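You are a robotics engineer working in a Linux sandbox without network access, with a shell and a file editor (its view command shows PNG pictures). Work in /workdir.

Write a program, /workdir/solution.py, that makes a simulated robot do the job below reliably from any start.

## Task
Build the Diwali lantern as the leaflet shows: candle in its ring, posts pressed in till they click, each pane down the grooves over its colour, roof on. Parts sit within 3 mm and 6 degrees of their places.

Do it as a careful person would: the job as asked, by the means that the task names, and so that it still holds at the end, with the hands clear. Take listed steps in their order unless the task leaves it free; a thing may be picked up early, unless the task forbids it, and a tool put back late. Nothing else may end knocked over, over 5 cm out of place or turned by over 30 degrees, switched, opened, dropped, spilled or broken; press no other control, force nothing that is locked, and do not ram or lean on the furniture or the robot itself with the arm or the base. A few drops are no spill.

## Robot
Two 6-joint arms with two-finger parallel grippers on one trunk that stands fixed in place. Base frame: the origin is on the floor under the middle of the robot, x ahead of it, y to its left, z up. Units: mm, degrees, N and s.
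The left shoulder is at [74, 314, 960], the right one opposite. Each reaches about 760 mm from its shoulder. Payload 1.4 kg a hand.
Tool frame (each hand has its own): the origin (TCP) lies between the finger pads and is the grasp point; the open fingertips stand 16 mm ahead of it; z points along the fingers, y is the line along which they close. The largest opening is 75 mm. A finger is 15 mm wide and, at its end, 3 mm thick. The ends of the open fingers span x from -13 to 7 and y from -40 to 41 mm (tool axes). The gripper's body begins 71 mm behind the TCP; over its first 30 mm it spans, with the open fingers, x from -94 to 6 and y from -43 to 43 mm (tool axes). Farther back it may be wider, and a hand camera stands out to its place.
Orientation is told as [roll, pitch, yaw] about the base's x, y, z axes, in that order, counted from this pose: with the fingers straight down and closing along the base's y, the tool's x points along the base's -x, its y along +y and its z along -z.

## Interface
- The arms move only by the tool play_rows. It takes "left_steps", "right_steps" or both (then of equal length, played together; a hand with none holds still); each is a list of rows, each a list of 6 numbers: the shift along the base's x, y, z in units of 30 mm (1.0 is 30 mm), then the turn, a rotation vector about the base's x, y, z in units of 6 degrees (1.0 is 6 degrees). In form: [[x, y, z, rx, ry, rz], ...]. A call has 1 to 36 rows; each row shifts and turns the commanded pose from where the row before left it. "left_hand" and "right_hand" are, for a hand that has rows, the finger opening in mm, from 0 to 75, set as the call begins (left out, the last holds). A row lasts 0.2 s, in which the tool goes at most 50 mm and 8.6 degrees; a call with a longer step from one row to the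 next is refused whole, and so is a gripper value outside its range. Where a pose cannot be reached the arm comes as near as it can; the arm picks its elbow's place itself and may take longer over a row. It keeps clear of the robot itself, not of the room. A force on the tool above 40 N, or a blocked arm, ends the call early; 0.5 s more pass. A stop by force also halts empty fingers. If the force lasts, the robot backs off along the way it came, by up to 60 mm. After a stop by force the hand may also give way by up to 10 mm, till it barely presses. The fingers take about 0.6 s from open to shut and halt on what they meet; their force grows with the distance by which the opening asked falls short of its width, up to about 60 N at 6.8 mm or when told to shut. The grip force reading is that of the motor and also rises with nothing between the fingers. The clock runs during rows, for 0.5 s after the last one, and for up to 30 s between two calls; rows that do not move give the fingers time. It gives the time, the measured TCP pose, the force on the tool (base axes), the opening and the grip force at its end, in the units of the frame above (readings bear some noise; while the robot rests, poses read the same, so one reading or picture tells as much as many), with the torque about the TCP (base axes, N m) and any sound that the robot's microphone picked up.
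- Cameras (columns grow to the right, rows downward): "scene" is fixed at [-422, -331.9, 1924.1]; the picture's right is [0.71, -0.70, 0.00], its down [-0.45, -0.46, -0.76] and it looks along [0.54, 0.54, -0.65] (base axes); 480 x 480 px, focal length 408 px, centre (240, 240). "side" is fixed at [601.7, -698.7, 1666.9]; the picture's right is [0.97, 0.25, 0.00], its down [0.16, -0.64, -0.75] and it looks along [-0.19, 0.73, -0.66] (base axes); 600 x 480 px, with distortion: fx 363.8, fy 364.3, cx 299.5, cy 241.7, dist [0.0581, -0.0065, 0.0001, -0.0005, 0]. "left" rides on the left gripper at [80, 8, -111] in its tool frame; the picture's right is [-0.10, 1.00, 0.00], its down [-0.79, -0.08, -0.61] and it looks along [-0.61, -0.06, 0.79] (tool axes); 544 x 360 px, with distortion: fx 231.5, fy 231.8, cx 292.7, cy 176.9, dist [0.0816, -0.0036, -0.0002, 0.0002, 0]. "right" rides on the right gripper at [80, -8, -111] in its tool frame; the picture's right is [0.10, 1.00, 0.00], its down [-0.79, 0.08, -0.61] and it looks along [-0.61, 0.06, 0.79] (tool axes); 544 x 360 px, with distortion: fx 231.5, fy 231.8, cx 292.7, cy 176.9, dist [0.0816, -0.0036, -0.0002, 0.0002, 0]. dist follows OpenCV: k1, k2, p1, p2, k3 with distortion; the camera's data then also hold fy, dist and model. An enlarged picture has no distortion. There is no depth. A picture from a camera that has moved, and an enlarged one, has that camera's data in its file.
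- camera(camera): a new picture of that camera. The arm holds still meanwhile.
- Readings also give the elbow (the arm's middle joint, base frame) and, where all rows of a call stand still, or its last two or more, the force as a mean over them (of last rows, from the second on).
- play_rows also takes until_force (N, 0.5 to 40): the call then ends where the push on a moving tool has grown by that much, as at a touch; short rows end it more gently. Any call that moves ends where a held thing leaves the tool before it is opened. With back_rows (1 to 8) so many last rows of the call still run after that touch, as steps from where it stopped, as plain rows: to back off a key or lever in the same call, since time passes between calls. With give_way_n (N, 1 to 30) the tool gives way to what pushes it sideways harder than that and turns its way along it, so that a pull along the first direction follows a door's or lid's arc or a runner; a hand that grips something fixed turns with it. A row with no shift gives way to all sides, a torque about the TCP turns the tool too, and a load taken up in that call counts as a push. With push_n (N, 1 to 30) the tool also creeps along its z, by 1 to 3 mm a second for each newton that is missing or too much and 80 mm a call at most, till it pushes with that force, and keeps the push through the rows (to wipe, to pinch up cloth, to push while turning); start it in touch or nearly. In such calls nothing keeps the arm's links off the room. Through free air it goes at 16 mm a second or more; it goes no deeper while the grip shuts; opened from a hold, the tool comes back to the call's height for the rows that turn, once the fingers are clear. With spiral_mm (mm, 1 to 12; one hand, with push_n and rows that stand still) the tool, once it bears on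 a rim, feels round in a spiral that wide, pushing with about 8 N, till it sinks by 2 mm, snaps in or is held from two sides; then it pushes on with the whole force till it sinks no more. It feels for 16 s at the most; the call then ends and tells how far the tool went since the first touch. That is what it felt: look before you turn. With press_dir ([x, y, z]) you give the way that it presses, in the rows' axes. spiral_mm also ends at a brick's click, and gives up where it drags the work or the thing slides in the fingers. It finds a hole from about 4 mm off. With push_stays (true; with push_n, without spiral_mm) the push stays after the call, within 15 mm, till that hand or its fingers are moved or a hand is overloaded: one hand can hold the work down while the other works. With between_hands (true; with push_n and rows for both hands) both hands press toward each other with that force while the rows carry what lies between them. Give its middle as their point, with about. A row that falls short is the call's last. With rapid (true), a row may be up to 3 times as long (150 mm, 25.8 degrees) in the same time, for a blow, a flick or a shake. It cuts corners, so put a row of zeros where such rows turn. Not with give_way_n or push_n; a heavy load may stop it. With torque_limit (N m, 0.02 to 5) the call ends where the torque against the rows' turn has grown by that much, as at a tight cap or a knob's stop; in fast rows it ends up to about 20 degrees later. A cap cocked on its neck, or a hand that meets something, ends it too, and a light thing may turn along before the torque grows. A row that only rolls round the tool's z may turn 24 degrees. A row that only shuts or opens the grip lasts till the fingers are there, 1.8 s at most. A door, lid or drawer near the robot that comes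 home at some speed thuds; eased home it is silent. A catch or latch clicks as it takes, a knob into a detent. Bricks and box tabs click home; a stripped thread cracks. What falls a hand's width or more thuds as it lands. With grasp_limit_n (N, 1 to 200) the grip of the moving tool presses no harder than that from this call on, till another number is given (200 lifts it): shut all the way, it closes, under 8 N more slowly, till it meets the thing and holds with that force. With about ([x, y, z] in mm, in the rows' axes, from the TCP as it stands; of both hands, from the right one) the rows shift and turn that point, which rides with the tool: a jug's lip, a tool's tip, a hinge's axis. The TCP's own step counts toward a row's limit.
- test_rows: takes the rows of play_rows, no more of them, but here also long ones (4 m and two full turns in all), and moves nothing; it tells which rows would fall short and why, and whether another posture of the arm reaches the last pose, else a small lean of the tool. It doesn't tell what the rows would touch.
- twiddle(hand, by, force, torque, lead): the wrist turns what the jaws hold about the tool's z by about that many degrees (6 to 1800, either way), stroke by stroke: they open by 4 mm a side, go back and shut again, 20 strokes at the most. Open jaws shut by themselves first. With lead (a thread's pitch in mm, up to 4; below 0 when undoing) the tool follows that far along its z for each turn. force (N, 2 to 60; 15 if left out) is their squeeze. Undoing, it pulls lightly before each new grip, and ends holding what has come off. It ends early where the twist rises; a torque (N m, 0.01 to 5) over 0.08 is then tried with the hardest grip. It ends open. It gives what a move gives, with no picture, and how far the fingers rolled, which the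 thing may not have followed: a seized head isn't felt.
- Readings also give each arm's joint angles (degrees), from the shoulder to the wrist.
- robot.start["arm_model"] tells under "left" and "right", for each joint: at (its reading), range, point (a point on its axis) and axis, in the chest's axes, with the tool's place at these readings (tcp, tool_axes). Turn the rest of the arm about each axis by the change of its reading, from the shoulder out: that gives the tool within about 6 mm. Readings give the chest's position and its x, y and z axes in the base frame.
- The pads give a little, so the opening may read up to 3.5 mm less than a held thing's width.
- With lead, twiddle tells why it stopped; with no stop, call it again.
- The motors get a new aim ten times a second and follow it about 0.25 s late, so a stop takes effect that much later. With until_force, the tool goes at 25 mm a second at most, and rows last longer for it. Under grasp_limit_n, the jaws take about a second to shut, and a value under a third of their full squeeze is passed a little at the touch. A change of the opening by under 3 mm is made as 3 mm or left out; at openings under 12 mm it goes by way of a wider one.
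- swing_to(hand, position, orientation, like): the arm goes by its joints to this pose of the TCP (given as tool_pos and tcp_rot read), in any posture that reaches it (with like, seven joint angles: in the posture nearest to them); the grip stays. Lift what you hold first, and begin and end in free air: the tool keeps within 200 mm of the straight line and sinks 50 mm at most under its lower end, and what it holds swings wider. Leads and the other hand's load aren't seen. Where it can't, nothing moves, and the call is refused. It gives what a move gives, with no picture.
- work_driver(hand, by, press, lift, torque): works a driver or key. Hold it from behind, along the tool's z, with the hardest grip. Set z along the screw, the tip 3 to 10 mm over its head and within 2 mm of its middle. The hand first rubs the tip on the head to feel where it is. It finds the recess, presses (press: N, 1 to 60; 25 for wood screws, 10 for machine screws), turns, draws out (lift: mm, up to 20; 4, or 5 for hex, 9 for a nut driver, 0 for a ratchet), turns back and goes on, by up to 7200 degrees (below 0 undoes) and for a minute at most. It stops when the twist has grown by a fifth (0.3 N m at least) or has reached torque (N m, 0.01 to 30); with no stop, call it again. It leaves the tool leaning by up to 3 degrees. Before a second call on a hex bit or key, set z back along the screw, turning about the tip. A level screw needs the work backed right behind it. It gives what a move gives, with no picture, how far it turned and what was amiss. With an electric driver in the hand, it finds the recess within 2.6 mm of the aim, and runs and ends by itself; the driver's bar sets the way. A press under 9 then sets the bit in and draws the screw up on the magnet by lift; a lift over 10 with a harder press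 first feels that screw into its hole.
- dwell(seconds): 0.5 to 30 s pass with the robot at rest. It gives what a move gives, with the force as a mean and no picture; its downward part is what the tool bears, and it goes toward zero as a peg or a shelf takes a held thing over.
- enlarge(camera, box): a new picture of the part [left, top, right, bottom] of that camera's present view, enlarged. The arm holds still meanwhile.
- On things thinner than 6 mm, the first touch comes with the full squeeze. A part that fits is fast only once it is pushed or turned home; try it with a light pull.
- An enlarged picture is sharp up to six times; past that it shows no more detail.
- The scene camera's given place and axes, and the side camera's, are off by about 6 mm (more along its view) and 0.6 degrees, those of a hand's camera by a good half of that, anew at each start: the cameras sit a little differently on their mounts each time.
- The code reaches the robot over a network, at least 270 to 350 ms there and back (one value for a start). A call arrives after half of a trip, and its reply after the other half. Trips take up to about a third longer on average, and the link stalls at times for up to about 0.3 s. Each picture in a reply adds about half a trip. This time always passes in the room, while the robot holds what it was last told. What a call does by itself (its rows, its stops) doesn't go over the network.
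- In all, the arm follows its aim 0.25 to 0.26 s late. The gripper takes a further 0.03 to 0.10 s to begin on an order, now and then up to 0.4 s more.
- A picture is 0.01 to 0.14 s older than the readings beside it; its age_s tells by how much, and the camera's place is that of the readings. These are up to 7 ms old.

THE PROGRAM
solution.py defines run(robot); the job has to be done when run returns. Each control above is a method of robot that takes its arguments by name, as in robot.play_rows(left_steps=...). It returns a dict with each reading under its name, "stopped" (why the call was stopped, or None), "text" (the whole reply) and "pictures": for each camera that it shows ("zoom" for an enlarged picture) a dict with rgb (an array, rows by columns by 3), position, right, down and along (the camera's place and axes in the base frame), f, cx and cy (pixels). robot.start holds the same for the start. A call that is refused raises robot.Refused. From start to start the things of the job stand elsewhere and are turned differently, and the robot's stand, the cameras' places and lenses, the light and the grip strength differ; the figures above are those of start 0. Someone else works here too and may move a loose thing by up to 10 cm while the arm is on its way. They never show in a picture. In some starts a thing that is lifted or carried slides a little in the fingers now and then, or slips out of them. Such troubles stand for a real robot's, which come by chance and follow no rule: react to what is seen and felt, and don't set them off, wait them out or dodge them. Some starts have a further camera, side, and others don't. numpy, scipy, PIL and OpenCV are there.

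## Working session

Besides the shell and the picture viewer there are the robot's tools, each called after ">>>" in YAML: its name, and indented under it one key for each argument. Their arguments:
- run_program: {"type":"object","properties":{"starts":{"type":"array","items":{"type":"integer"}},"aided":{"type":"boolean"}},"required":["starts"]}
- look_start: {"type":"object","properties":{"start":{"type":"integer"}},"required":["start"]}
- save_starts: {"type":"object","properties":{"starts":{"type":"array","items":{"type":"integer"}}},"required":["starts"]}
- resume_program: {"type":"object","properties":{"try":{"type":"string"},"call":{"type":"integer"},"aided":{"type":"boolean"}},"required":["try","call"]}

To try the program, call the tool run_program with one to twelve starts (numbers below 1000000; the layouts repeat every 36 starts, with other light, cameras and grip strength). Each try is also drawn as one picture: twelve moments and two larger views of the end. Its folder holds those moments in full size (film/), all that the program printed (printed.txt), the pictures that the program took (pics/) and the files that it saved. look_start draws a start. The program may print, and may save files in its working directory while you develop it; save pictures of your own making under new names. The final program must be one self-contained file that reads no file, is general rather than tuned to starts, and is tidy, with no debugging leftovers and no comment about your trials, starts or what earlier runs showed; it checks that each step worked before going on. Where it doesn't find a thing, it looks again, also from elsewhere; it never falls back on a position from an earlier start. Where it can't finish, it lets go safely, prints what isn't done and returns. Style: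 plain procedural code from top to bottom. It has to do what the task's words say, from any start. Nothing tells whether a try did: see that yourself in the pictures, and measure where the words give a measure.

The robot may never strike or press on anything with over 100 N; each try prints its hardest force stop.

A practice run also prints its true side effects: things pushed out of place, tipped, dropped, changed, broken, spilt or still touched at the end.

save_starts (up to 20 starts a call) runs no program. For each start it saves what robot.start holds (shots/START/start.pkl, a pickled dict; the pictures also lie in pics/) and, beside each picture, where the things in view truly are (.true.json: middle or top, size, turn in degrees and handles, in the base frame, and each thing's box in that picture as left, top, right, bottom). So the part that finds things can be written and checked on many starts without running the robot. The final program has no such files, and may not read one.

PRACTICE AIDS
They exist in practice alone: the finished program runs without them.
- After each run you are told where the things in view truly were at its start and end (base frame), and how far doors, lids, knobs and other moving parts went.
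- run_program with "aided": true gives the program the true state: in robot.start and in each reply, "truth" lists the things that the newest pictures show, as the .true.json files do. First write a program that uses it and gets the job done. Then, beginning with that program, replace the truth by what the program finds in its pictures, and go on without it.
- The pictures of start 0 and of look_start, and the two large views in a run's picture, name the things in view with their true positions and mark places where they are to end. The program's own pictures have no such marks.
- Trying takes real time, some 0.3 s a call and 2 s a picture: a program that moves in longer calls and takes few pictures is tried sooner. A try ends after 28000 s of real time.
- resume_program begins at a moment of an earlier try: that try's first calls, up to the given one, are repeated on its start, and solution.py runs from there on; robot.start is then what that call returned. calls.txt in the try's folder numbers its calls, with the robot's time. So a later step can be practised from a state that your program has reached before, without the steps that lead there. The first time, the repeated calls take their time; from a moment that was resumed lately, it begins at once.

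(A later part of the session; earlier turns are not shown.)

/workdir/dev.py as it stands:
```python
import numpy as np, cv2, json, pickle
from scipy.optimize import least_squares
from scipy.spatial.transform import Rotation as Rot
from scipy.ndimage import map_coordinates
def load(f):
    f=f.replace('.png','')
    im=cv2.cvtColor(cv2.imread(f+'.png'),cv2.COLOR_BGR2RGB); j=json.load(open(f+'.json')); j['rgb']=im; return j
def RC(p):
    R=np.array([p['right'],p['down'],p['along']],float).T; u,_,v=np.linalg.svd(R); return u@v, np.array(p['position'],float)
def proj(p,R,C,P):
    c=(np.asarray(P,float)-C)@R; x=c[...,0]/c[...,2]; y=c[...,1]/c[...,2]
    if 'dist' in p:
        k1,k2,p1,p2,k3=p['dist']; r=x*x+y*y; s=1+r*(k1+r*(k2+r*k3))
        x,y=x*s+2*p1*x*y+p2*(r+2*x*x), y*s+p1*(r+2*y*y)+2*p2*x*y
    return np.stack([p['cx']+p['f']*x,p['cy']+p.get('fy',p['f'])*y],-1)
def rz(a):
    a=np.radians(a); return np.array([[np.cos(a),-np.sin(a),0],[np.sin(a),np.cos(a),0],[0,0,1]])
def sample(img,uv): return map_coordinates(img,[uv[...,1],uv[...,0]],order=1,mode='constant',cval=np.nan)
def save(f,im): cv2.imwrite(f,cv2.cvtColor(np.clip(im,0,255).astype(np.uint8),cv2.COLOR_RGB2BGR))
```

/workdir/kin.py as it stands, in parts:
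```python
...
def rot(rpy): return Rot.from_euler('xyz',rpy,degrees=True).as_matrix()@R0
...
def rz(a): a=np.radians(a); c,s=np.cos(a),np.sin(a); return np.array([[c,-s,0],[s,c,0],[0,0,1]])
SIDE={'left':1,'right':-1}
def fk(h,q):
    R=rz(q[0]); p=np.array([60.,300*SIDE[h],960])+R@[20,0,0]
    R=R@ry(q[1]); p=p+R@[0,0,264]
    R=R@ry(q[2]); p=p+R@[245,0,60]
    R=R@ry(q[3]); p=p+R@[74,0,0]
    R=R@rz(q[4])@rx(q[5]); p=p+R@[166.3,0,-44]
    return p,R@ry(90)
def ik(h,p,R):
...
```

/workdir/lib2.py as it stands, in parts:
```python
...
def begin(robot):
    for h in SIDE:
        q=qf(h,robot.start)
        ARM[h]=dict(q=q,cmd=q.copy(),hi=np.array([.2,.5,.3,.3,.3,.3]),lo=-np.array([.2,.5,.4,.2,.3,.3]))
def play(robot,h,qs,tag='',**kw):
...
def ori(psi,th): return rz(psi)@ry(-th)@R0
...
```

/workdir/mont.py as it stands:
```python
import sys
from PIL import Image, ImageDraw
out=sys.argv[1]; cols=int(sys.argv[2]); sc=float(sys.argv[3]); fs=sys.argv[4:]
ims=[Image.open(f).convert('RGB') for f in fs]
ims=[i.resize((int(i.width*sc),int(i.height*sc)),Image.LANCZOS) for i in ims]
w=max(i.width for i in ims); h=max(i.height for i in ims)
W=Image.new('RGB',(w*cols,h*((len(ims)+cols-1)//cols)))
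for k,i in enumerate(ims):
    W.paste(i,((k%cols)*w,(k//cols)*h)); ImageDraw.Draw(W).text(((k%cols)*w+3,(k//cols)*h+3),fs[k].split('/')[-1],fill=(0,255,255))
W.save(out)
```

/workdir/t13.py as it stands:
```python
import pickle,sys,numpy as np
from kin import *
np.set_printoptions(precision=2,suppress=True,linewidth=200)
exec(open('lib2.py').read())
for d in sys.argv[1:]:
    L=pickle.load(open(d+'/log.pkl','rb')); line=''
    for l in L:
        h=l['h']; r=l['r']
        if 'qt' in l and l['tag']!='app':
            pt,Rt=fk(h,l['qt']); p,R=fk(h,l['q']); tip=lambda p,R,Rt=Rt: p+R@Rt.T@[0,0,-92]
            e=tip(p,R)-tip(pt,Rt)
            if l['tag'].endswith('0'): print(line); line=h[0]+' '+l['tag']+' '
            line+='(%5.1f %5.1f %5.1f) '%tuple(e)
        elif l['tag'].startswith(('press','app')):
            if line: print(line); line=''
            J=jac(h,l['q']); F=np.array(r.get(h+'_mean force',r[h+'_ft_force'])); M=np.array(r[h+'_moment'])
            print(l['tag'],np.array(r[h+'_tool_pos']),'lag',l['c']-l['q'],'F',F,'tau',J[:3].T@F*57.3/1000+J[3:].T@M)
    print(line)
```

>>> run_program:
  starts: [6,4]

```text
start 6: the program ran to its end; ended at 181 s after 76 calls; force stops 0; side effects: none; picture: runs/009_start6/film.png
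truly, at the start (base frame, mm): lantern base middle [428.0, -64.0, 764.0], turned -63.0 degrees; battery candle middle [369.0, 251.0, 784.0], turned 81.0 degrees; pink lantern pane middle [346.0, -236.0, 807.0], turned -90.0 degrees; yellow lantern pane middle [446.0, -236.0, 807.0], turned -90.0 degrees; green lantern pane middle [496.0, -236.0, 807.0], turned -90.0 degrees; pink lantern pane middle [546.0, -236.0, 807.0], turned -90.0 degrees; yellow lantern pane middle [596.0, -236.0, 807.0], turned -90.0 degrees; green lantern pane middle [396.0, -236.0, 807.0], turned -90.0 degrees; lantern roof middle [479.0, -376.0, 790.0], turned -66.0 degrees; lantern post middle [401.0, 99.0, 818.0], turned -90.0 degrees; lantern post middle [471.0, 99.0, 818.0], turned -90.0 degrees; lantern post middle [541.0, 99.0, 818.0], turned -90.0 degrees; lantern post middle [401.0, 159.0, 818.0], turned -90.0 degrees; lantern post middle [471.0, 159.0, 818.0], turned -90.0 degrees; lantern post middle [541.0, 159.0, 818.0], turned -90.0 degrees; teacloth middle [495.0, 433.0, 768.0], its own corners [[462.0, 418.0, 745.0], [531.0, 362.0, 746.0], [575.0, 502.0, 746.0], [405.0, 485.0, 746.0]], 29% lying open
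truly, at the end (base frame, mm): lantern base middle [428.0, -64.0, 764.0], turned -63.0 degrees; battery candle middle [369.0, 251.0, 784.0], turned 81.0 degrees; pink lantern pane middle [346.0, -236.0, 807.0], turned -90.0 degrees; yellow lantern pane middle [446.0, -236.0, 807.0], turned -90.0 degrees; green lantern pane middle [496.0, -236.0, 807.0], turned -90.0 degrees; pink lantern pane middle [546.0, -236.0, 807.0], turned -90.0 degrees; yellow lantern pane middle [596.0, -236.0, 807.0], turned -90.0 degrees; green lantern pane middle [396.0, -236.0, 807.0], turned -90.0 degrees; lantern roof middle [479.0, -376.0, 790.0], turned -66.0 degrees; lantern post middle [401.0, 99.0, 818.0], turned -90.0 degrees; lantern post middle [471.0, 99.0, 818.0], turned -90.0 degrees; lantern post middle [541.0, 99.0, 818.0], turned -90.0 degrees; lantern post middle [401.0, 159.0, 818.0], turned -90.0 degrees; lantern post middle [471.0, 159.0, 818.0], turned -90.0 degrees; lantern post middle [541.0, 159.0, 818.0], turned -90.0 degrees; cream parts board middle [471.0, -71.0, 759.0], turned -90.0 degrees

start 4: the program ran to its end; ended at 187 s after 76 calls; force stops 0; side effects: none; picture: runs/009_start4/film.png
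truly, at the start (base frame, mm): lantern base middle [491.0, 10.0, 764.0], turned 180.0 degrees; battery candle middle [387.0, 391.0, 784.0], turned -118.0 degrees; pink lantern pane middle [346.0, -136.0, 807.0], turned -90.0 degrees; yellow lantern pane middle [446.0, -136.0, 807.0], turned -90.0 degrees; green lantern pane middle [496.0, -136.0, 807.0], turned -90.0 degrees; pink lantern pane middle [546.0, -136.0, 807.0], turned -90.0 degrees; yellow lantern pane middle [596.0, -136.0, 807.0], turned -90.0 degrees; green lantern pane middle [396.0, -136.0, 807.0], turned -90.0 degrees; lantern roof middle [455.0, -289.0, 790.0], turned -79.0 degrees; lantern post middle [401.0, 199.0, 818.0], turned -90.0 degrees; lantern post middle [471.0, 199.0, 818.0], turned -90.0 degrees; lantern post middle [541.0, 199.0, 818.0], turned -90.0 degrees; lantern post middle [401.0, 259.0, 818.0], turned -90.0 degrees; lantern post middle [471.0, 259.0, 818.0], turned -90.0 degrees; lantern post middle [541.0, 259.0, 818.0], turned -90.0 degrees; teacloth middle [495.0, 533.0, 768.0], its own corners [[462.0, 518.0, 745.0], [531.0, 462.0, 746.0], [575.0, 602.0, 746.0], [405.0, 585.0, 746.0]], 29% lying open
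truly, at the end (base frame, mm): lantern base middle [491.0, 10.0, 764.0], turned 180.0 degrees; battery candle middle [387.0, 391.0, 784.0], turned -118.0 degrees; pink lantern pane middle [346.0, -136.0, 807.0], turned -90.0 degrees; yellow lantern pane middle [446.0, -136.0, 807.0], turned -90.0 degrees; green lantern pane middle [496.0, -136.0, 807.0], turned -90.0 degrees; pink lantern pane middle [546.0, -136.0, 807.0], turned -90.0 degrees; yellow lantern pane middle [596.0, -136.0, 807.0], turned -90.0 degrees; green lantern pane middle [396.0, -136.0, 807.0], turned -90.0 degrees; lantern roof middle [455.0, -289.0, 790.0], turned -79.0 degrees; lantern post middle [401.0, 199.0, 818.0], turned -90.0 degrees; lantern post middle [471.0, 199.0, 818.0], turned -90.0 degrees; lantern post middle [541.0, 199.0, 818.0], turned -90.0 degrees; lantern post middle [401.0, 259.0, 818.0], turned -90.0 degrees; lantern post middle [471.0, 259.0, 818.0], turned -90.0 degrees; lantern post middle [541.0, 259.0, 818.0], turned -90.0 degrees; cream parts board middle [471.0, 29.0, 759.0], turned -90.0 degrees
```

```bash
cd /workdir && python3 t13.py runs/009_start6 runs/009_start4
```

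```text
l H12n1_0 ( -0.0   1.6  -2.1) (  0.6   0.4  -0.4) (  0.7  -1.0   0.5) ( -0.7  -0.2   2.0) ( -1.8   1.8  -4.3) ( -0.1  -1.1   1.1) 
l H12n3_0 (  1.9   1.1   1.9) ( -1.2  -1.3  -3.4) ( -1.7   0.2   1.6) (  1.4   0.7  -0.3) (  1.2   0.1   1.0) ( -0.7   0.5  -0.2) 
l H12n6_0 (  0.1   0.3  -2.2) (  1.4   1.4   2.2) ( -0.1  -1.3   0.5) ( -0.5   0.8   0.8) ( -1.4  -0.7  -3.3) (  1.2   0.2  -0.3) 
l H8n2_0 (  0.4   1.3  -2.6) ( -1.7  -0.5   0.7) (  0.3  -1.0   3.5) (  0.6   0.8  -2.7) ( -0.4  -0.4   0.5) ( -0.3  -0.3  -2.0) 
l H12n1_0 ( -0.6   0.5  -1.2) ( -0.9   1.4  -1.1) (  0.9  -1.0   1.0) ( -1.0   0.5  -1.4) ( -0.6   1.1  -2.4) (  0.3  -2.7   4.7) 
l H12n3_0 ( -1.4   2.0  -4.0) (  2.1  -0.9   1.1) ( -1.7  -0.1   0.2) (  1.9  -0.1   2.4) ( -0.0  -0.5  -2.4) ( -1.4  -0.6   0.9) 
l H12n6_0 ( -0.8   1.0  -3.4) (  0.1   1.7   1.3) (  0.7  -2.0  -0.1) ( -0.6  -0.2  -2.2) ( -0.9   2.0   1.7) (  1.0  -3.0  -1.8) 
l H8n2_0 ( -0.8   0.5  -2.3) (  1.0   0.8   0.2) ( -1.4   0.8  -3.3) (  0.6   0.1   0.4) ( -0.1  -0.3   1.0) (  0.0  -0.6  -2.1) 
r H12n1_0 (  2.6  -0.2  -1.1) ( -2.2   0.6  -0.4) ( -0.8   0.2   1.3) (  0.7  -1.1  -1.1) (  0.1   0.4  -0.8) ( -0.3   0.2   2.5) 
r H12n3_0 (  0.7   0.4  -0.3) (  0.3   0.2  -1.8) (  0.4  -0.4   0.5) ( -0.9   0.1   0.8) (  0.7   0.5  -0.4) ( -1.8  -0.9   0.8) 
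r H12n6_0 (  0.7   0.4   0.5) ( -1.8   0.3  -0.9) (  0.1  -1.4  -0.6) (  1.6   0.4   0.9) ( -0.7  -0.6  -1.2) (  0.3   0.7   1.1) 
r H8n2_0 ( -0.8   0.1  -2.2) (  0.4  -0.1   0.4) ( -0.0  -0.1   1.6) (  1.0  -0.7  -0.3) ( -0.1   0.9  -1.2) (  0.4   0.4   1.7) 

l H12n1_0 ( -0.4   0.4   0.0) (  0.3  -0.4  -3.0) ( -0.4   0.4   1.3) ( -1.5  -0.2   0.8) (  1.4   0.7  -2.0) (  0.1  -1.2   0.5) 
l H12n3_0 ( -0.5  -0.3  -1.1) (  0.1   0.6   0.8) ( -1.5  -0.3  -1.1) (  1.8   0.8   2.0) (  0.7  -0.1   1.8) ( -1.0   0.1  -3.8) 
l H12n6_0 ( -1.9   1.6  -0.9) (  2.1  -1.0   0.3) ( -0.1  -0.2  -1.3) (  0.4   1.6   2.2) ( -1.0  -0.3  -1.5) (  0.8  -1.1  -0.3) 
l H8n2_0 ( -0.7   0.7  -2.0) (  1.0  -0.3   0.3) ( -0.7  -0.4  -0.4) ( -0.5   0.0   1.4) (  0.2   0.1  -1.3) ( -0.2   0.4  -0.2) 
l H12n1_0 ( -1.4   1.0  -4.0) (  0.3  -0.5   1.1) (  0.5   1.3   2.2) ( -0.5  -1.7  -0.6) (  0.1   0.8  -1.2) (  0.1   0.8  -1.7) 
l H12n3_0 ( -1.1   1.2  -2.3) ( -0.6  -0.5   0.6) ( -0.0   0.1   0.4) (  0.5  -0.0  -0.6) (  0.1  -1.2  -0.9) (  0.9   0.7   0.3) 
l H12n6_0 ( -1.1   0.9  -2.2) ( -0.6   0.0  -1.8) (  1.4  -0.2   3.0) ( -0.2  -0.3   1.1) (  0.4   1.0  -0.3) ( -0.7   0.1  -1.0) 
l H8n2_0 ( -1.3   1.0  -3.1) ( -1.2   0.4  -0.3) (  0.8   0.1   0.3) (  0.0   0.6  -0.7) (  1.0   0.4  -0.9) ( -0.4  -0.8   0.8) 
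r H12n1_0 (  0.4  -0.3  -1.3) (  0.1   1.1  -0.5) ( -0.7  -1.0   0.7) (  0.2   0.7   0.3) ( -0.2  -0.9  -0.1) ( -0.1  -0.4  -0.6) 
r H12n3_0 (  0.4   0.1   0.0) ( -1.2   0.1  -1.5) ( -0.1   1.2   2.9) ( -0.2  -1.5  -2.3) (  0.9   0.1   0.6) (  0.4   0.5   0.1) 
r H12n6_0 ( -0.3   0.2  -0.5) ( -0.2  -0.1  -0.4) (  0.5   0.2   0.0) ( -0.3   0.2  -0.4) (  0.3  -1.1  -0.2) ( -0.2  -0.6  -0.1) 
r H8n2_0 ( -0.0  -0.2  -1.4) ( -0.4  -0.2  -1.2) ( -0.3  -0.6   0.9) ( -0.3   1.1   0.2) (  0.6  -0.4   0.1) (  0.1  -0.2  -0.1) 
```

```bash
cd /workdir && cat > t15.py <<'E'
import pickle,sys,numpy as np,collections
from kin import *
np.set_printoptions(precision=2,suppress=True,linewidth=200)
S=collections.defaultdict(list)
for d in sys.argv[1:]:
    L=[l for l in pickle.load(open(d+'/log.pkl','rb')) if 'qt' in l]
    for i in range(0,len(L),6):
        G=L[i:i+6]; h=G[0]['h']; Rt=fk(h,G[0]['qt'])[1]; tip=lambda p,R: p+R@Rt.T@[0,0,-92]
        e=np.array([np.r_[rz(-l['q'][0])@(tip(*fk(h,l['q']))-tip(*fk(h,l['c']))),l['c']-l['q']] for l in G]); 
        S[G[0]['tag']].append(e-e.mean(0))
        if G[0]['tag'][:5]=='H12n3': print(e.mean(0))
for k in S: print(k,np.concatenate(S[k]).std(0)*1.1)
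E
python3 t15.py runs/009_start6 runs/009_start4
```

```text
[-0.24 -2.29 -1.88  0.17 -0.54  0.42 -0.33  0.21  0.1 ]
[-1.38 -2.82 -5.17  0.28 -0.66  0.1  -0.17  0.08  0.03]
[ 0.44 -3.21 -3.12  0.17 -0.75  0.39 -0.18  0.42  0.15]
[-1.05 -3.14 -2.38  0.21 -0.27 -0.09 -0.09  0.25  0.4 ]
[-2.27 -3.63 -4.89  0.25 -0.37 -0.32  0.01  0.19  0.41]
[-0.37 -2.58 -2.32  0.04 -0.78  0.65 -0.56  0.5   0.1 ]
H12n1_0 [0.77 0.62 1.24 0.07 0.18 0.37 0.26 0.1  0.12]
H12n3_0 [0.74 0.66 1.07 0.09 0.18 0.35 0.23 0.13 0.15]
H12n6_0 [0.71 0.69 1.09 0.09 0.13 0.24 0.21 0.13 0.14]
H8n2_0 [0.46 0.56 1.09 0.08 0.17 0.28 0.21 0.13 0.14]
```

```bash
cd /workdir && cat kin.py lib2.py > solution.py && cat >> solution.py <<'E'
def run(robot):
    begin(robot); h='left'; p=np.array([420,40,990.]); R=ori(-25,20)
    def pos(r): return np.array(r['left_tool_pos'])+rot(r['left_tcp_rot'])@R.T@[0,0,-92]
    def seq(name,rows,n,**kw):
        play(robot,h,[ik(h,p+[0,0,25],R)]); r=play(robot,h,[ik(h,p+[0,0,z],R) for z in (15,10,5,0)]); o=[]; a=pos(r)
        for i in range(n):
            r=robot.play_rows(left_steps=rows,**kw); b=pos(r); o.append('(%.1f %.1f %.1f)'%tuple(b-a)); a=b
        print(name,' '.join(o))
        robot.play_rows(left_steps=[[0,0,-sum(x[2] for x in rows)*n,0,0,0]])
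    z=lambda d:[0,0,-d/30,0,0,0]
    seq('zero',[z(0)],5); seq('zero8',[z(0)]*8,5); seq('tiny',[z(.03)],8); seq('half',[z(.5)],8); seq('two',[z(2)],8); seq('five',[z(5)],8)
    seq('slow',[z(.4)]*12,6); seq('five+hold',[z(5)]+[z(0)]*4,8); seq('until',[z(5)],8,until_force=20)
E
```

```text
(no output)
```

>>> run_program:
  starts: [6]

```text
start 6: the program ran to its end; ended at 128 s after 91 calls; force stops 0; side effects: none; picture: runs/010_start6/film.png
truly, at the start (base frame, mm): lantern base middle [428.0, -64.0, 764.0], turned -63.0 degrees; battery candle middle [369.0, 251.0, 784.0], turned 81.0 degrees; pink lantern pane middle [346.0, -236.0, 807.0], turned -90.0 degrees; yellow lantern pane middle [446.0, -236.0, 807.0], turned -90.0 degrees; green lantern pane middle [496.0, -236.0, 807.0], turned -90.0 degrees; pink lantern pane middle [546.0, -236.0, 807.0], turned -90.0 degrees; yellow lantern pane middle [596.0, -236.0, 807.0], turned -90.0 degrees; green lantern pane middle [396.0, -236.0, 807.0], turned -90.0 degrees; lantern roof middle [479.0, -376.0, 790.0], turned -66.0 degrees; lantern post middle [401.0, 99.0, 818.0], turned -90.0 degrees; lantern post middle [471.0, 99.0, 818.0], turned -90.0 degrees; lantern post middle [541.0, 99.0, 818.0], turned -90.0 degrees; lantern post middle [401.0, 159.0, 818.0], turned -90.0 degrees; lantern post middle [471.0, 159.0, 818.0], turned -90.0 degrees; lantern post middle [541.0, 159.0, 818.0], turned -90.0 degrees; teacloth middle [495.0, 433.0, 768.0], its own corners [[462.0, 418.0, 745.0], [531.0, 362.0, 746.0], [575.0, 502.0, 746.0], [405.0, 485.0, 746.0]], 29% lying open
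truly, at the end (base frame, mm): lantern base middle [428.0, -64.0, 764.0], turned -63.0 degrees; battery candle middle [369.0, 251.0, 784.0], turned 81.0 degrees; pink lantern pane middle [346.0, -236.0, 807.0], turned -90.0 degrees; yellow lantern pane middle [446.0, -236.0, 807.0], turned -90.0 degrees; green lantern pane middle [496.0, -236.0, 807.0], turned -90.0 degrees; pink lantern pane middle [546.0, -236.0, 807.0], turned -90.0 degrees; yellow lantern pane middle [596.0, -236.0, 807.0], turned -90.0 degrees; green lantern pane middle [396.0, -236.0, 807.0], turned -90.0 degrees; lantern roof middle [479.0, -376.0, 790.0], turned -66.0 degrees; lantern post middle [401.0, 99.0, 818.0], turned -90.0 degrees; lantern post middle [471.0, 99.0, 818.0], turned -90.0 degrees; lantern post middle [541.0, 99.0, 818.0], turned -90.0 degrees; lantern post middle [401.0, 159.0, 818.0], turned -90.0 degrees; lantern post middle [471.0, 159.0, 818.0], turned -90.0 degrees; lantern post middle [541.0, 159.0, 818.0], turned -90.0 degrees; cream parts board middle [471.0, -71.0, 759.0], turned -90.0 degrees
zero (0.0 0.1 -0.1) (0.0 0.0 0.0) (-0.1 0.0 0.0) (0.0 0.0 0.0) (0.0 0.0 0.1)
zero8 (0.0 0.0 0.0) (-0.1 0.0 0.0) (0.0 0.1 0.0) (-0.1 0.0 0.1) (0.0 0.0 0.0)
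tiny (-0.1 -0.1 0.0) (0.0 0.0 0.0) (0.0 0.0 0.1) (0.0 0.1 0.0) (-0.1 0.0 0.0) (0.0 0.0 0.0) (0.0 0.0 0.0) (0.0 0.0 0.0)
half (-0.1 0.4 -0.9) (-0.1 0.0 0.0) (-0.5 0.0 -1.1) (0.1 0.1 0.0) (0.9 -0.6 0.2) (0.0 0.0 0.0) (0.9 0.5 -0.5) (-0.3 0.2 -2.0)
two (-0.3 0.5 -3.3) (-0.4 -0.4 -2.0) (0.8 -0.2 -1.7) (-0.2 0.4 -2.4) (-0.6 0.2 -1.7) (0.9 -0.4 -1.0) (-0.2 0.2 -3.6) (-1.2 1.4 -3.2)
five (0.7 -0.7 -3.3) (0.3 -0.3 -4.5) (0.8 1.2 -6.7) (-0.5 -0.8 -4.2) (-0.2 0.2 -5.3) (-0.5 0.3 -7.2) (0.5 0.2 -3.5) (-0.3 0.1 -5.8)
slow (-1.0 0.6 -4.0) (-0.6 0.1 -3.0) (0.2 -0.0 -5.5) (-0.9 -0.1 -4.2) (0.5 -0.4 -5.1) (0.6 0.0 -4.4)
five+hold (0.5 -1.0 -3.6) (-0.7 0.3 -6.7) (0.3 -0.6 -3.0) (-0.0 1.2 -6.2) (-0.1 0.2 -4.5) (-0.4 0.8 -5.1) (0.8 -1.4 -4.0) (-0.6 0.2 -5.3)
until (-1.1 0.5 -3.7) (0.0 -0.1 -5.0) (-0.4 -0.6 -5.2) (-0.1 -0.2 -5.9) (2.0 0.8 -3.3) (-1.6 -0.6 -5.7) (0.3 -0.2 -5.8) (-0.1 0.7 -5.1)
```

```bash
cd /workdir && python3 mont.py v/a.png 4 0.75 $(for s in 0 1 3 5 7 9 11 13 15 17 21 25; do echo shots/$s/pics/000_left.png shots/$s/pics/000_right.png; done); ls shots/0/pics
```

```text
000_left.json
000_left.png
000_left.true.json
000_right.json
000_right.png
000_right.true.json
000_scene.json
000_scene.png
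000_scene.true.json
000_side.json
000_side.png
000_side.true.json
```

View /workdir/v/a.png

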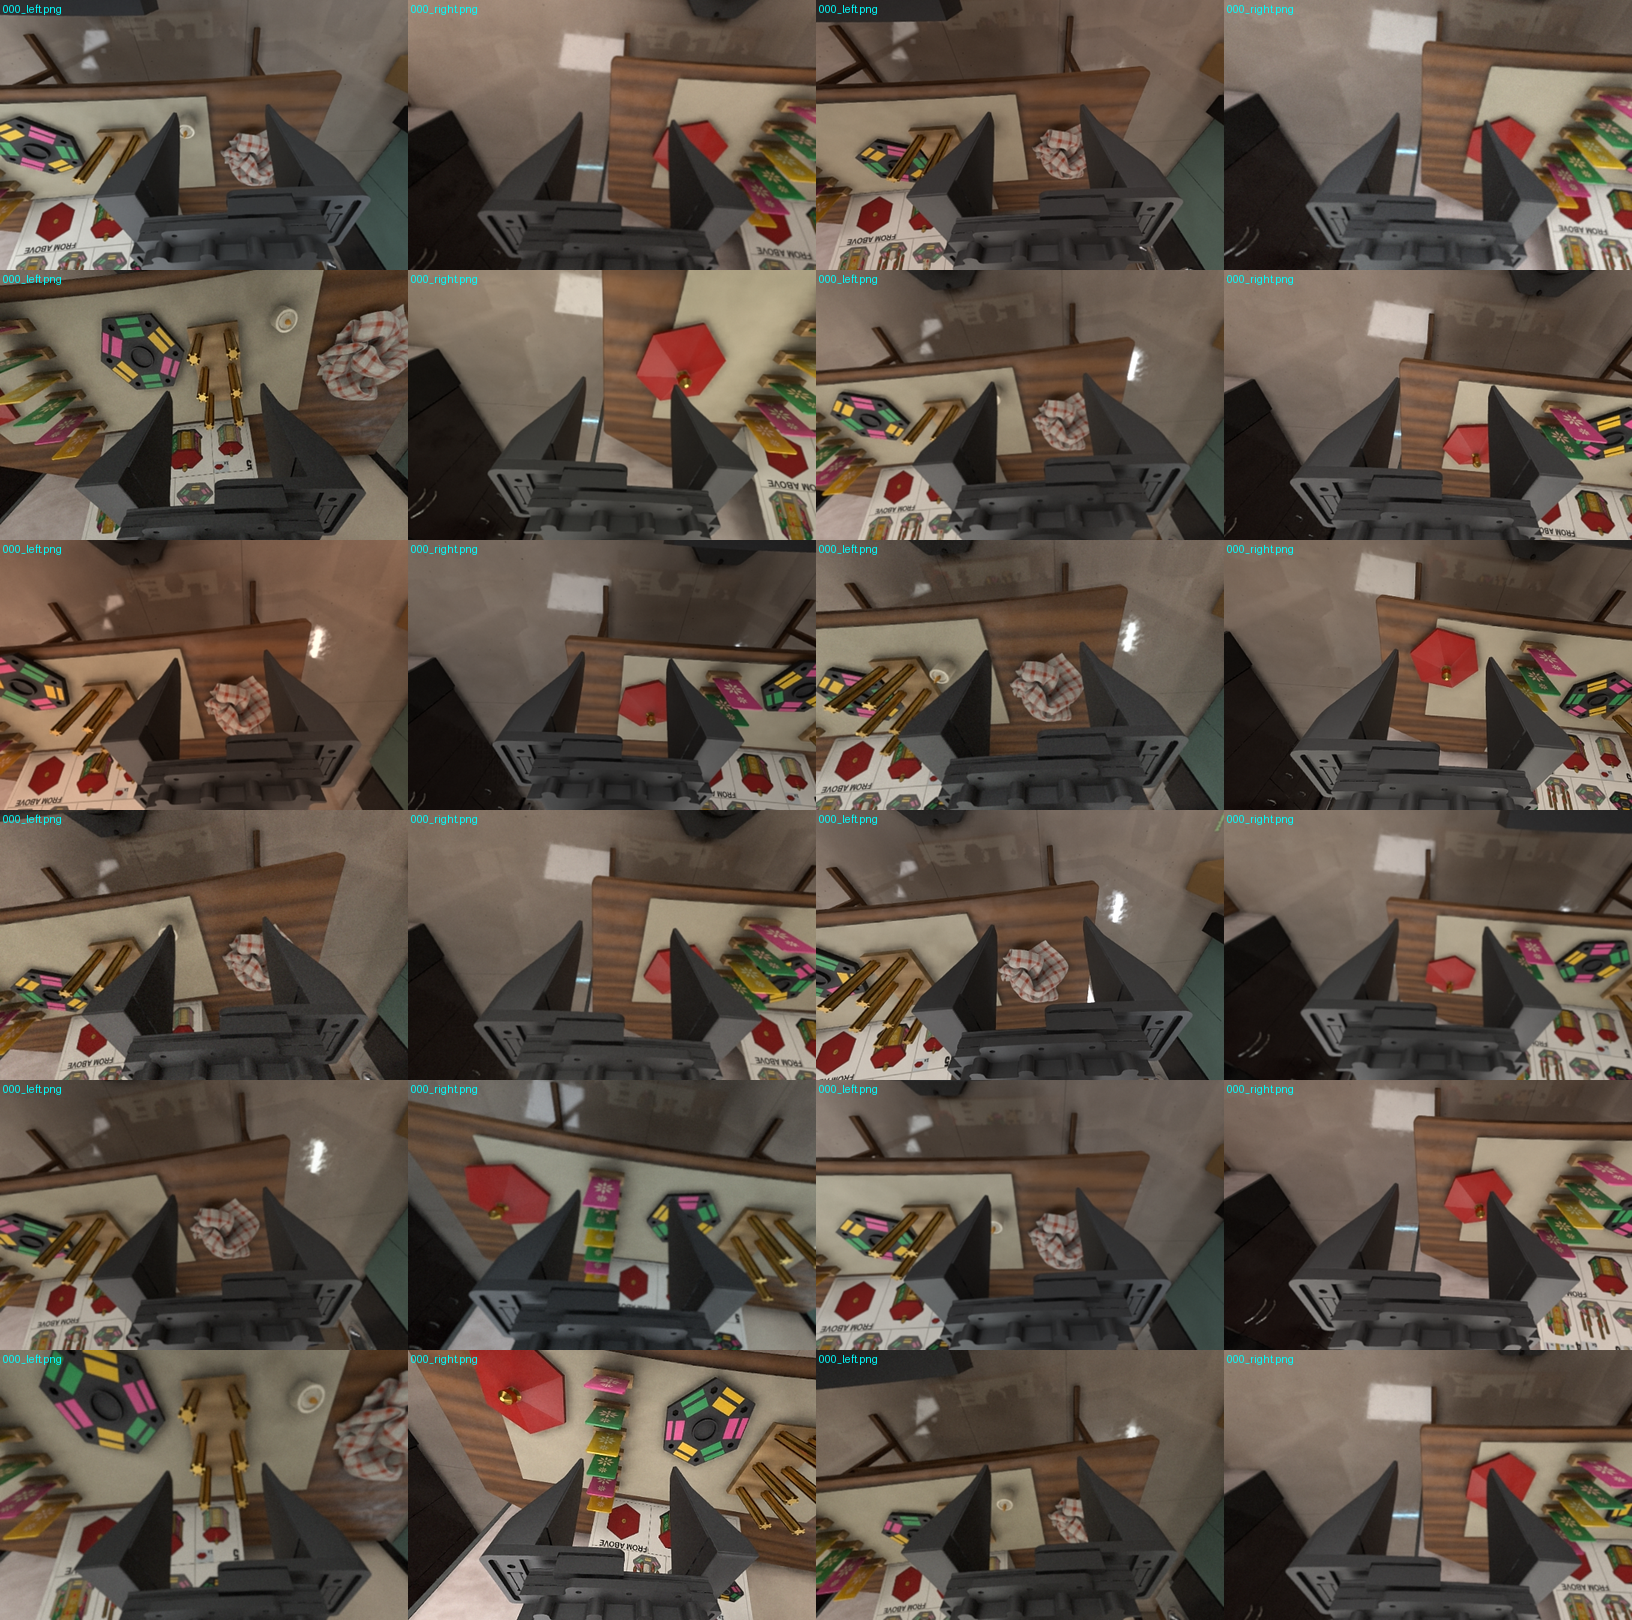

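```bash
cd /workdir && cat t7.py; cat t8.py; cat runs/007_start6/pics/018_zoom.json; cat runs/007_start6/pics/017_right.json
```

```text
from basefit import *
import kin
out={}
for s in [0,6,19,26]:
    L=pickle.load(open(f'runs/006_start{s}/log.pkl','rb')); b=[t for t in L[0]['r']['truth'] if 'base' in t['name']][0]; D=[]
    prev=None
    for l in L[1:]:
        if 'pic' not in l: continue
        p=l['pic']; sc,x,y,yaw,R,C,n,e=find(p); Rr,Cr=RC(p)
        y0=b['yaw']+60*round((yaw-b['yaw'])/60); M=rz(y0)
        if n<120 or e>.12: print('bad',s,sc,n,e); continue
        D.append(dict(h=l['h'],q=kin.qf(l['h'],l['r']),qc=kin.ik(l['h'],*l['cmd']),R=M@R,C=M@C+[*b['centre'][:2],767],Rr=Rr,Cr=Cr,n=n,e=e,b=np.array([*b['centre'][:2],767])))
    out[s]=D
pickle.dump(out,open('v/cal.pkl','wb'))
import pickle,numpy as np
from kin import *
from scipy.optimize import least_squares
np.set_printoptions(suppress=True,linewidth=200,precision=2)
out=pickle.load(open('v/cal.pkl','rb'))
def frames(h,q):
    R=rz(q[0]); p=np.array([60.,300*SIDE[h],960]); J=[(p,R[:,2])]; p=p+R@[20,0,0]; J.append((p,R[:,1]))
    R=R@ry(q[1]); p=p+R@[0,0,264]; J.append((p,R[:,1]))
    R=R@ry(q[2]); p=p+R@[245,0,60]; J.append((p,R[:,1]))
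    R=R@ry(q[3]); p=p+R@[74,0,0]; J.append((p,R[:,2]))
    R=R@rz(q[4]); J.append((p,R[:,0])); R=R@rx(q[5]); return J,p,R
def torque(h,q):
    J,p,R=frames(h,q)
    ms=[(1.5,(J[1][0]+J[2][0])/2,2),(1.,(J[2][0]+J[3][0])/2,3),(.45,J[4][0],4),(.4,p+R@[30,0,0],5),(.7,p+R@[90,0,-8],6)]
    return np.array([sum(m*9.81e-3*np.cross(c-J[j][0],[0,0,-1])@J[j][1] for m,c,k in ms if j<k) for j in range(6)])
for s,DD in out.items():
  for h in SIDE:
    D=[d for d in DD if d['h']==h]
    for d in D:
        p,R=fk(h,d['q']); d['m']=(R.T@(d['Cr']-p),R.T@d['Rr']); d['t']=torque(h,d['q'])
    mp=np.mean([d['m'][0] for d in D],0); mR=Rot.from_matrix([d['m'][1] for d in D]).mean().as_matrix()
    def res(x,mode,raw=False):
        o=[]
        for d in D:
            q=d['q']+x[:6]
            if mode>=1: q=q+x[16:22]*d['t']
            if mode>=2: q=q+x[22:28]*np.sign(d['qc']-d['q'])
            p,R=fk(h,q); C=p+R@(mp+x[6:9]); Rc=R@Rot.from_rotvec(x[9:12],degrees=True).as_matrix()@mR
            M=rz(x[15]); Ct=M@(d['C']-d['b'])+d['b']+x[12:15]; Rt=M@d['R']
            # error at the TCP
            E=Rt@Rc.T
            o.append(np.r_[Ct+E@(p-C)-p,Rot.from_matrix(E).as_rotvec(degrees=True)*3])
        if raw: return np.array(o)
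        return np.r_[np.ravel(o),x[:6]/8,x[6:9]/6,x[9:12]/.6,x[12:14]/.5,x[14]/10,x[15]/.4,x[16:]/2]
    print(s,h,len(D),'raw',res(np.zeros(28),0,1).mean(0)/[1,1,1,3,3,3],res(np.zeros(28),0,1).std(0)/[1,1,1,3,3,3])
    for mode in range(3):
        r=least_squares(res,np.zeros(28),args=(mode,),loss='soft_l1'); x=r.x
        if mode: print('   ',res(x,mode,1).std(0)/[1,1,1,3,3,3],'dq',x[:6],'m',x[6:9],x[9:12],'b',x[12:16],'k',x[16:22],x[22:] if mode==2 else '')
        else: print('   ',res(x,mode,1).std(0)/[1,1,1,3,3,3])
print(mp,mR.round(4).tolist())
{"position": [231.1, -242.4, 960.0], "right": [-0.065, 0.9973, -0.0326], "down": [0.5488, 0.0631, 0.8336], "along": [0.8335, 0.0362, -0.5514], "f": 513.3, "cx": 279.7, "cy": 309.3, "age_s": 0.015}{"position": [231.1, -242.4, 960.0], "right": [-0.065, 0.9973, -0.0327], "down": [0.5489, 0.0631, 0.8335], "along": [0.8334, 0.0362, -0.5515], "f": 231.5, "cx": 292.7, "cy": 176.9, "fy": 231.8, "dist": [0.0816, -0.0036, -0.0002, 0.0002, 0], "model": "radial", "age_s": 0.045}
```

```bash
cd /workdir && python3 t8.py | grep -v raw | awk 'NR%3==2' | cut -c1-260; python3 - <<'E'
import pickle,numpy as np
from kin import *
from dev import *
np.set_printoptions(precision=4,suppress=True)
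for h in SIDE:
  M=[];C=[]
  for s in range(36):
    st=pickle.load(open(f'shots/{s}/start.pkl','rb')); p=np.array(st[h+'_tool_pos']); R=rot(st[h+'_tcp_rot']); Rc,Cc=RC(st['pictures'][h]); M.append(R.T@Rc); C.append(R.T@(Cc-p))
  print(h,np.mean(C,0),np.std(C,0),Rot.from_matrix(M).mean().as_euler('xyz',degrees=True),Rot.from_matrix(M).mean().as_matrix(),np.std(M,0).max())
P=np.array([pickle.load(open(f'shots/{s}/start.pkl','rb'))['left_tool_pos']+pickle.load(open(f'shots/{s}/start.pkl','rb'))['right_tool_pos'] for s in range(36)]); print(P.min(0),P.max(0))
E
python3 mont.py v/a.png 2 1.5 runs/007_start6/pics/005_zoom.png runs/007_start6/pics/012_right.png runs/007_start6/pics/074_left.png runs/007_start6/pics/054_zoom.png
```

```text
    [1.41 1.17 0.94 0.15 0.11 0.16] dq [-0.41 -1.74  4.09 -1.18  0.43 -2.77] m [-3.56 -3.16  1.05] [-0.19 -0.16  0.04] b [ 0.13 -0.11  8.09  0.11] k [-0.    0.05 -0.61  0.5   0.14  0.15] 
    [1.54 3.39 1.2  0.34 0.18 0.09] dq [-0.74  4.35 -2.06  2.43 -2.23  0.2 ] m [6.08 2.63 6.85] [-0.05 -0.   -0.05] b [-0.42 -0.67 -0.46  0.28] k [-0.   -0.19 -0.07  0.1   0.3  -0.  ] 
    [1.3  1.7  0.67 0.09 0.13 0.13] dq [-0.83  0.19 -0.97  0.33  2.82 -1.57] m [ 1.39 -0.39  8.46] [-0.38 -0.13  0.  ] b [-1.05  2.14 -0.79 -0.18] k [-0.   -0.    0.09  0.21 -1.02  0.02] 
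    [1.69 1.47 0.84 0.16 0.11 0.13] dq [ 0.2  -0.26 -0.75  0.62  0.34 -1.22] m [-3.49  2.85 11.19] [-0.2  -0.35 -0.06] b [-2.36 -0.44  2.54  0.06] k [ 0.    0.01  0.06  0.23 -0.13  0.11] 
    [1.02 1.8  0.81 0.12 0.17 0.18] dq [-2.06 -2.91  4.93 -3.09  1.42 -1.53] m [ 2.77 -1.84 -3.06] [-0.64 -0.09  0.04] b [ 0.31 -0.21  9.87 -1.26] k [-0.    0.13 -0.69  0.82  0.39  0.2 ] 
    [1.35 1.35 0.86 0.16 0.12 0.18] dq [ 0.42 -1.58  2.03 -0.26 -0.01  0.71] m [1.2  2.23 1.18] [-0.17 -0.17 -0.04] b [ 0.01 -0.09  7.    0.44] k [-0.    0.1  -0.39  0.7  -0.04  0.07] 
    [1.54 1.32 1.01 0.15 0.11 0.14] dq [-0.31 -2.39  3.67 -1.55 -0.24 -1.98] m [-7.4  -0.67  5.33] [-0.2  -0.16 -0.01] b [-0.06  0.11 14.38 -0.63] k [-0.    0.09 -0.64  0.94  0.19  0.16] 
    [1.26 1.72 0.91 0.17 0.1  0.14] dq [ 0.3  -0.65 -1.29  2.6   0.09 -1.04] m [ 1.02 -2.01  7.94] [ 0.49 -0.21  0.04] b [-9.13 -0.44 11.01  0.06] k [-0.    0.04  0.04  0.48 -0.53  0.29] 
left [  80.4781    7.8578 -110.4652] [0.5995 0.489  0.218 ] [-37.7376  -0.001   95.5883] [[-0.0974 -0.7871 -0.6091]
 [ 0.9952 -0.077  -0.0596]
 [ 0.     -0.612   0.7908]] 0.0011141204106979122
right [  80.5326   -7.8606 -110.7427] [0.7913 0.4229 0.5828] [-37.7454  -0.0075  84.4   ] [[ 0.0976 -0.787  -0.6092]
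 [ 0.9952  0.0772  0.0596]
 [ 0.0001 -0.6122  0.7907]] 0.0010920579313401875
[ 216.9  110.9  970.2  219.  -508.7  970.2] [ 325.8  510.9 1032.4  321.7  -77.4 1029.7]
```

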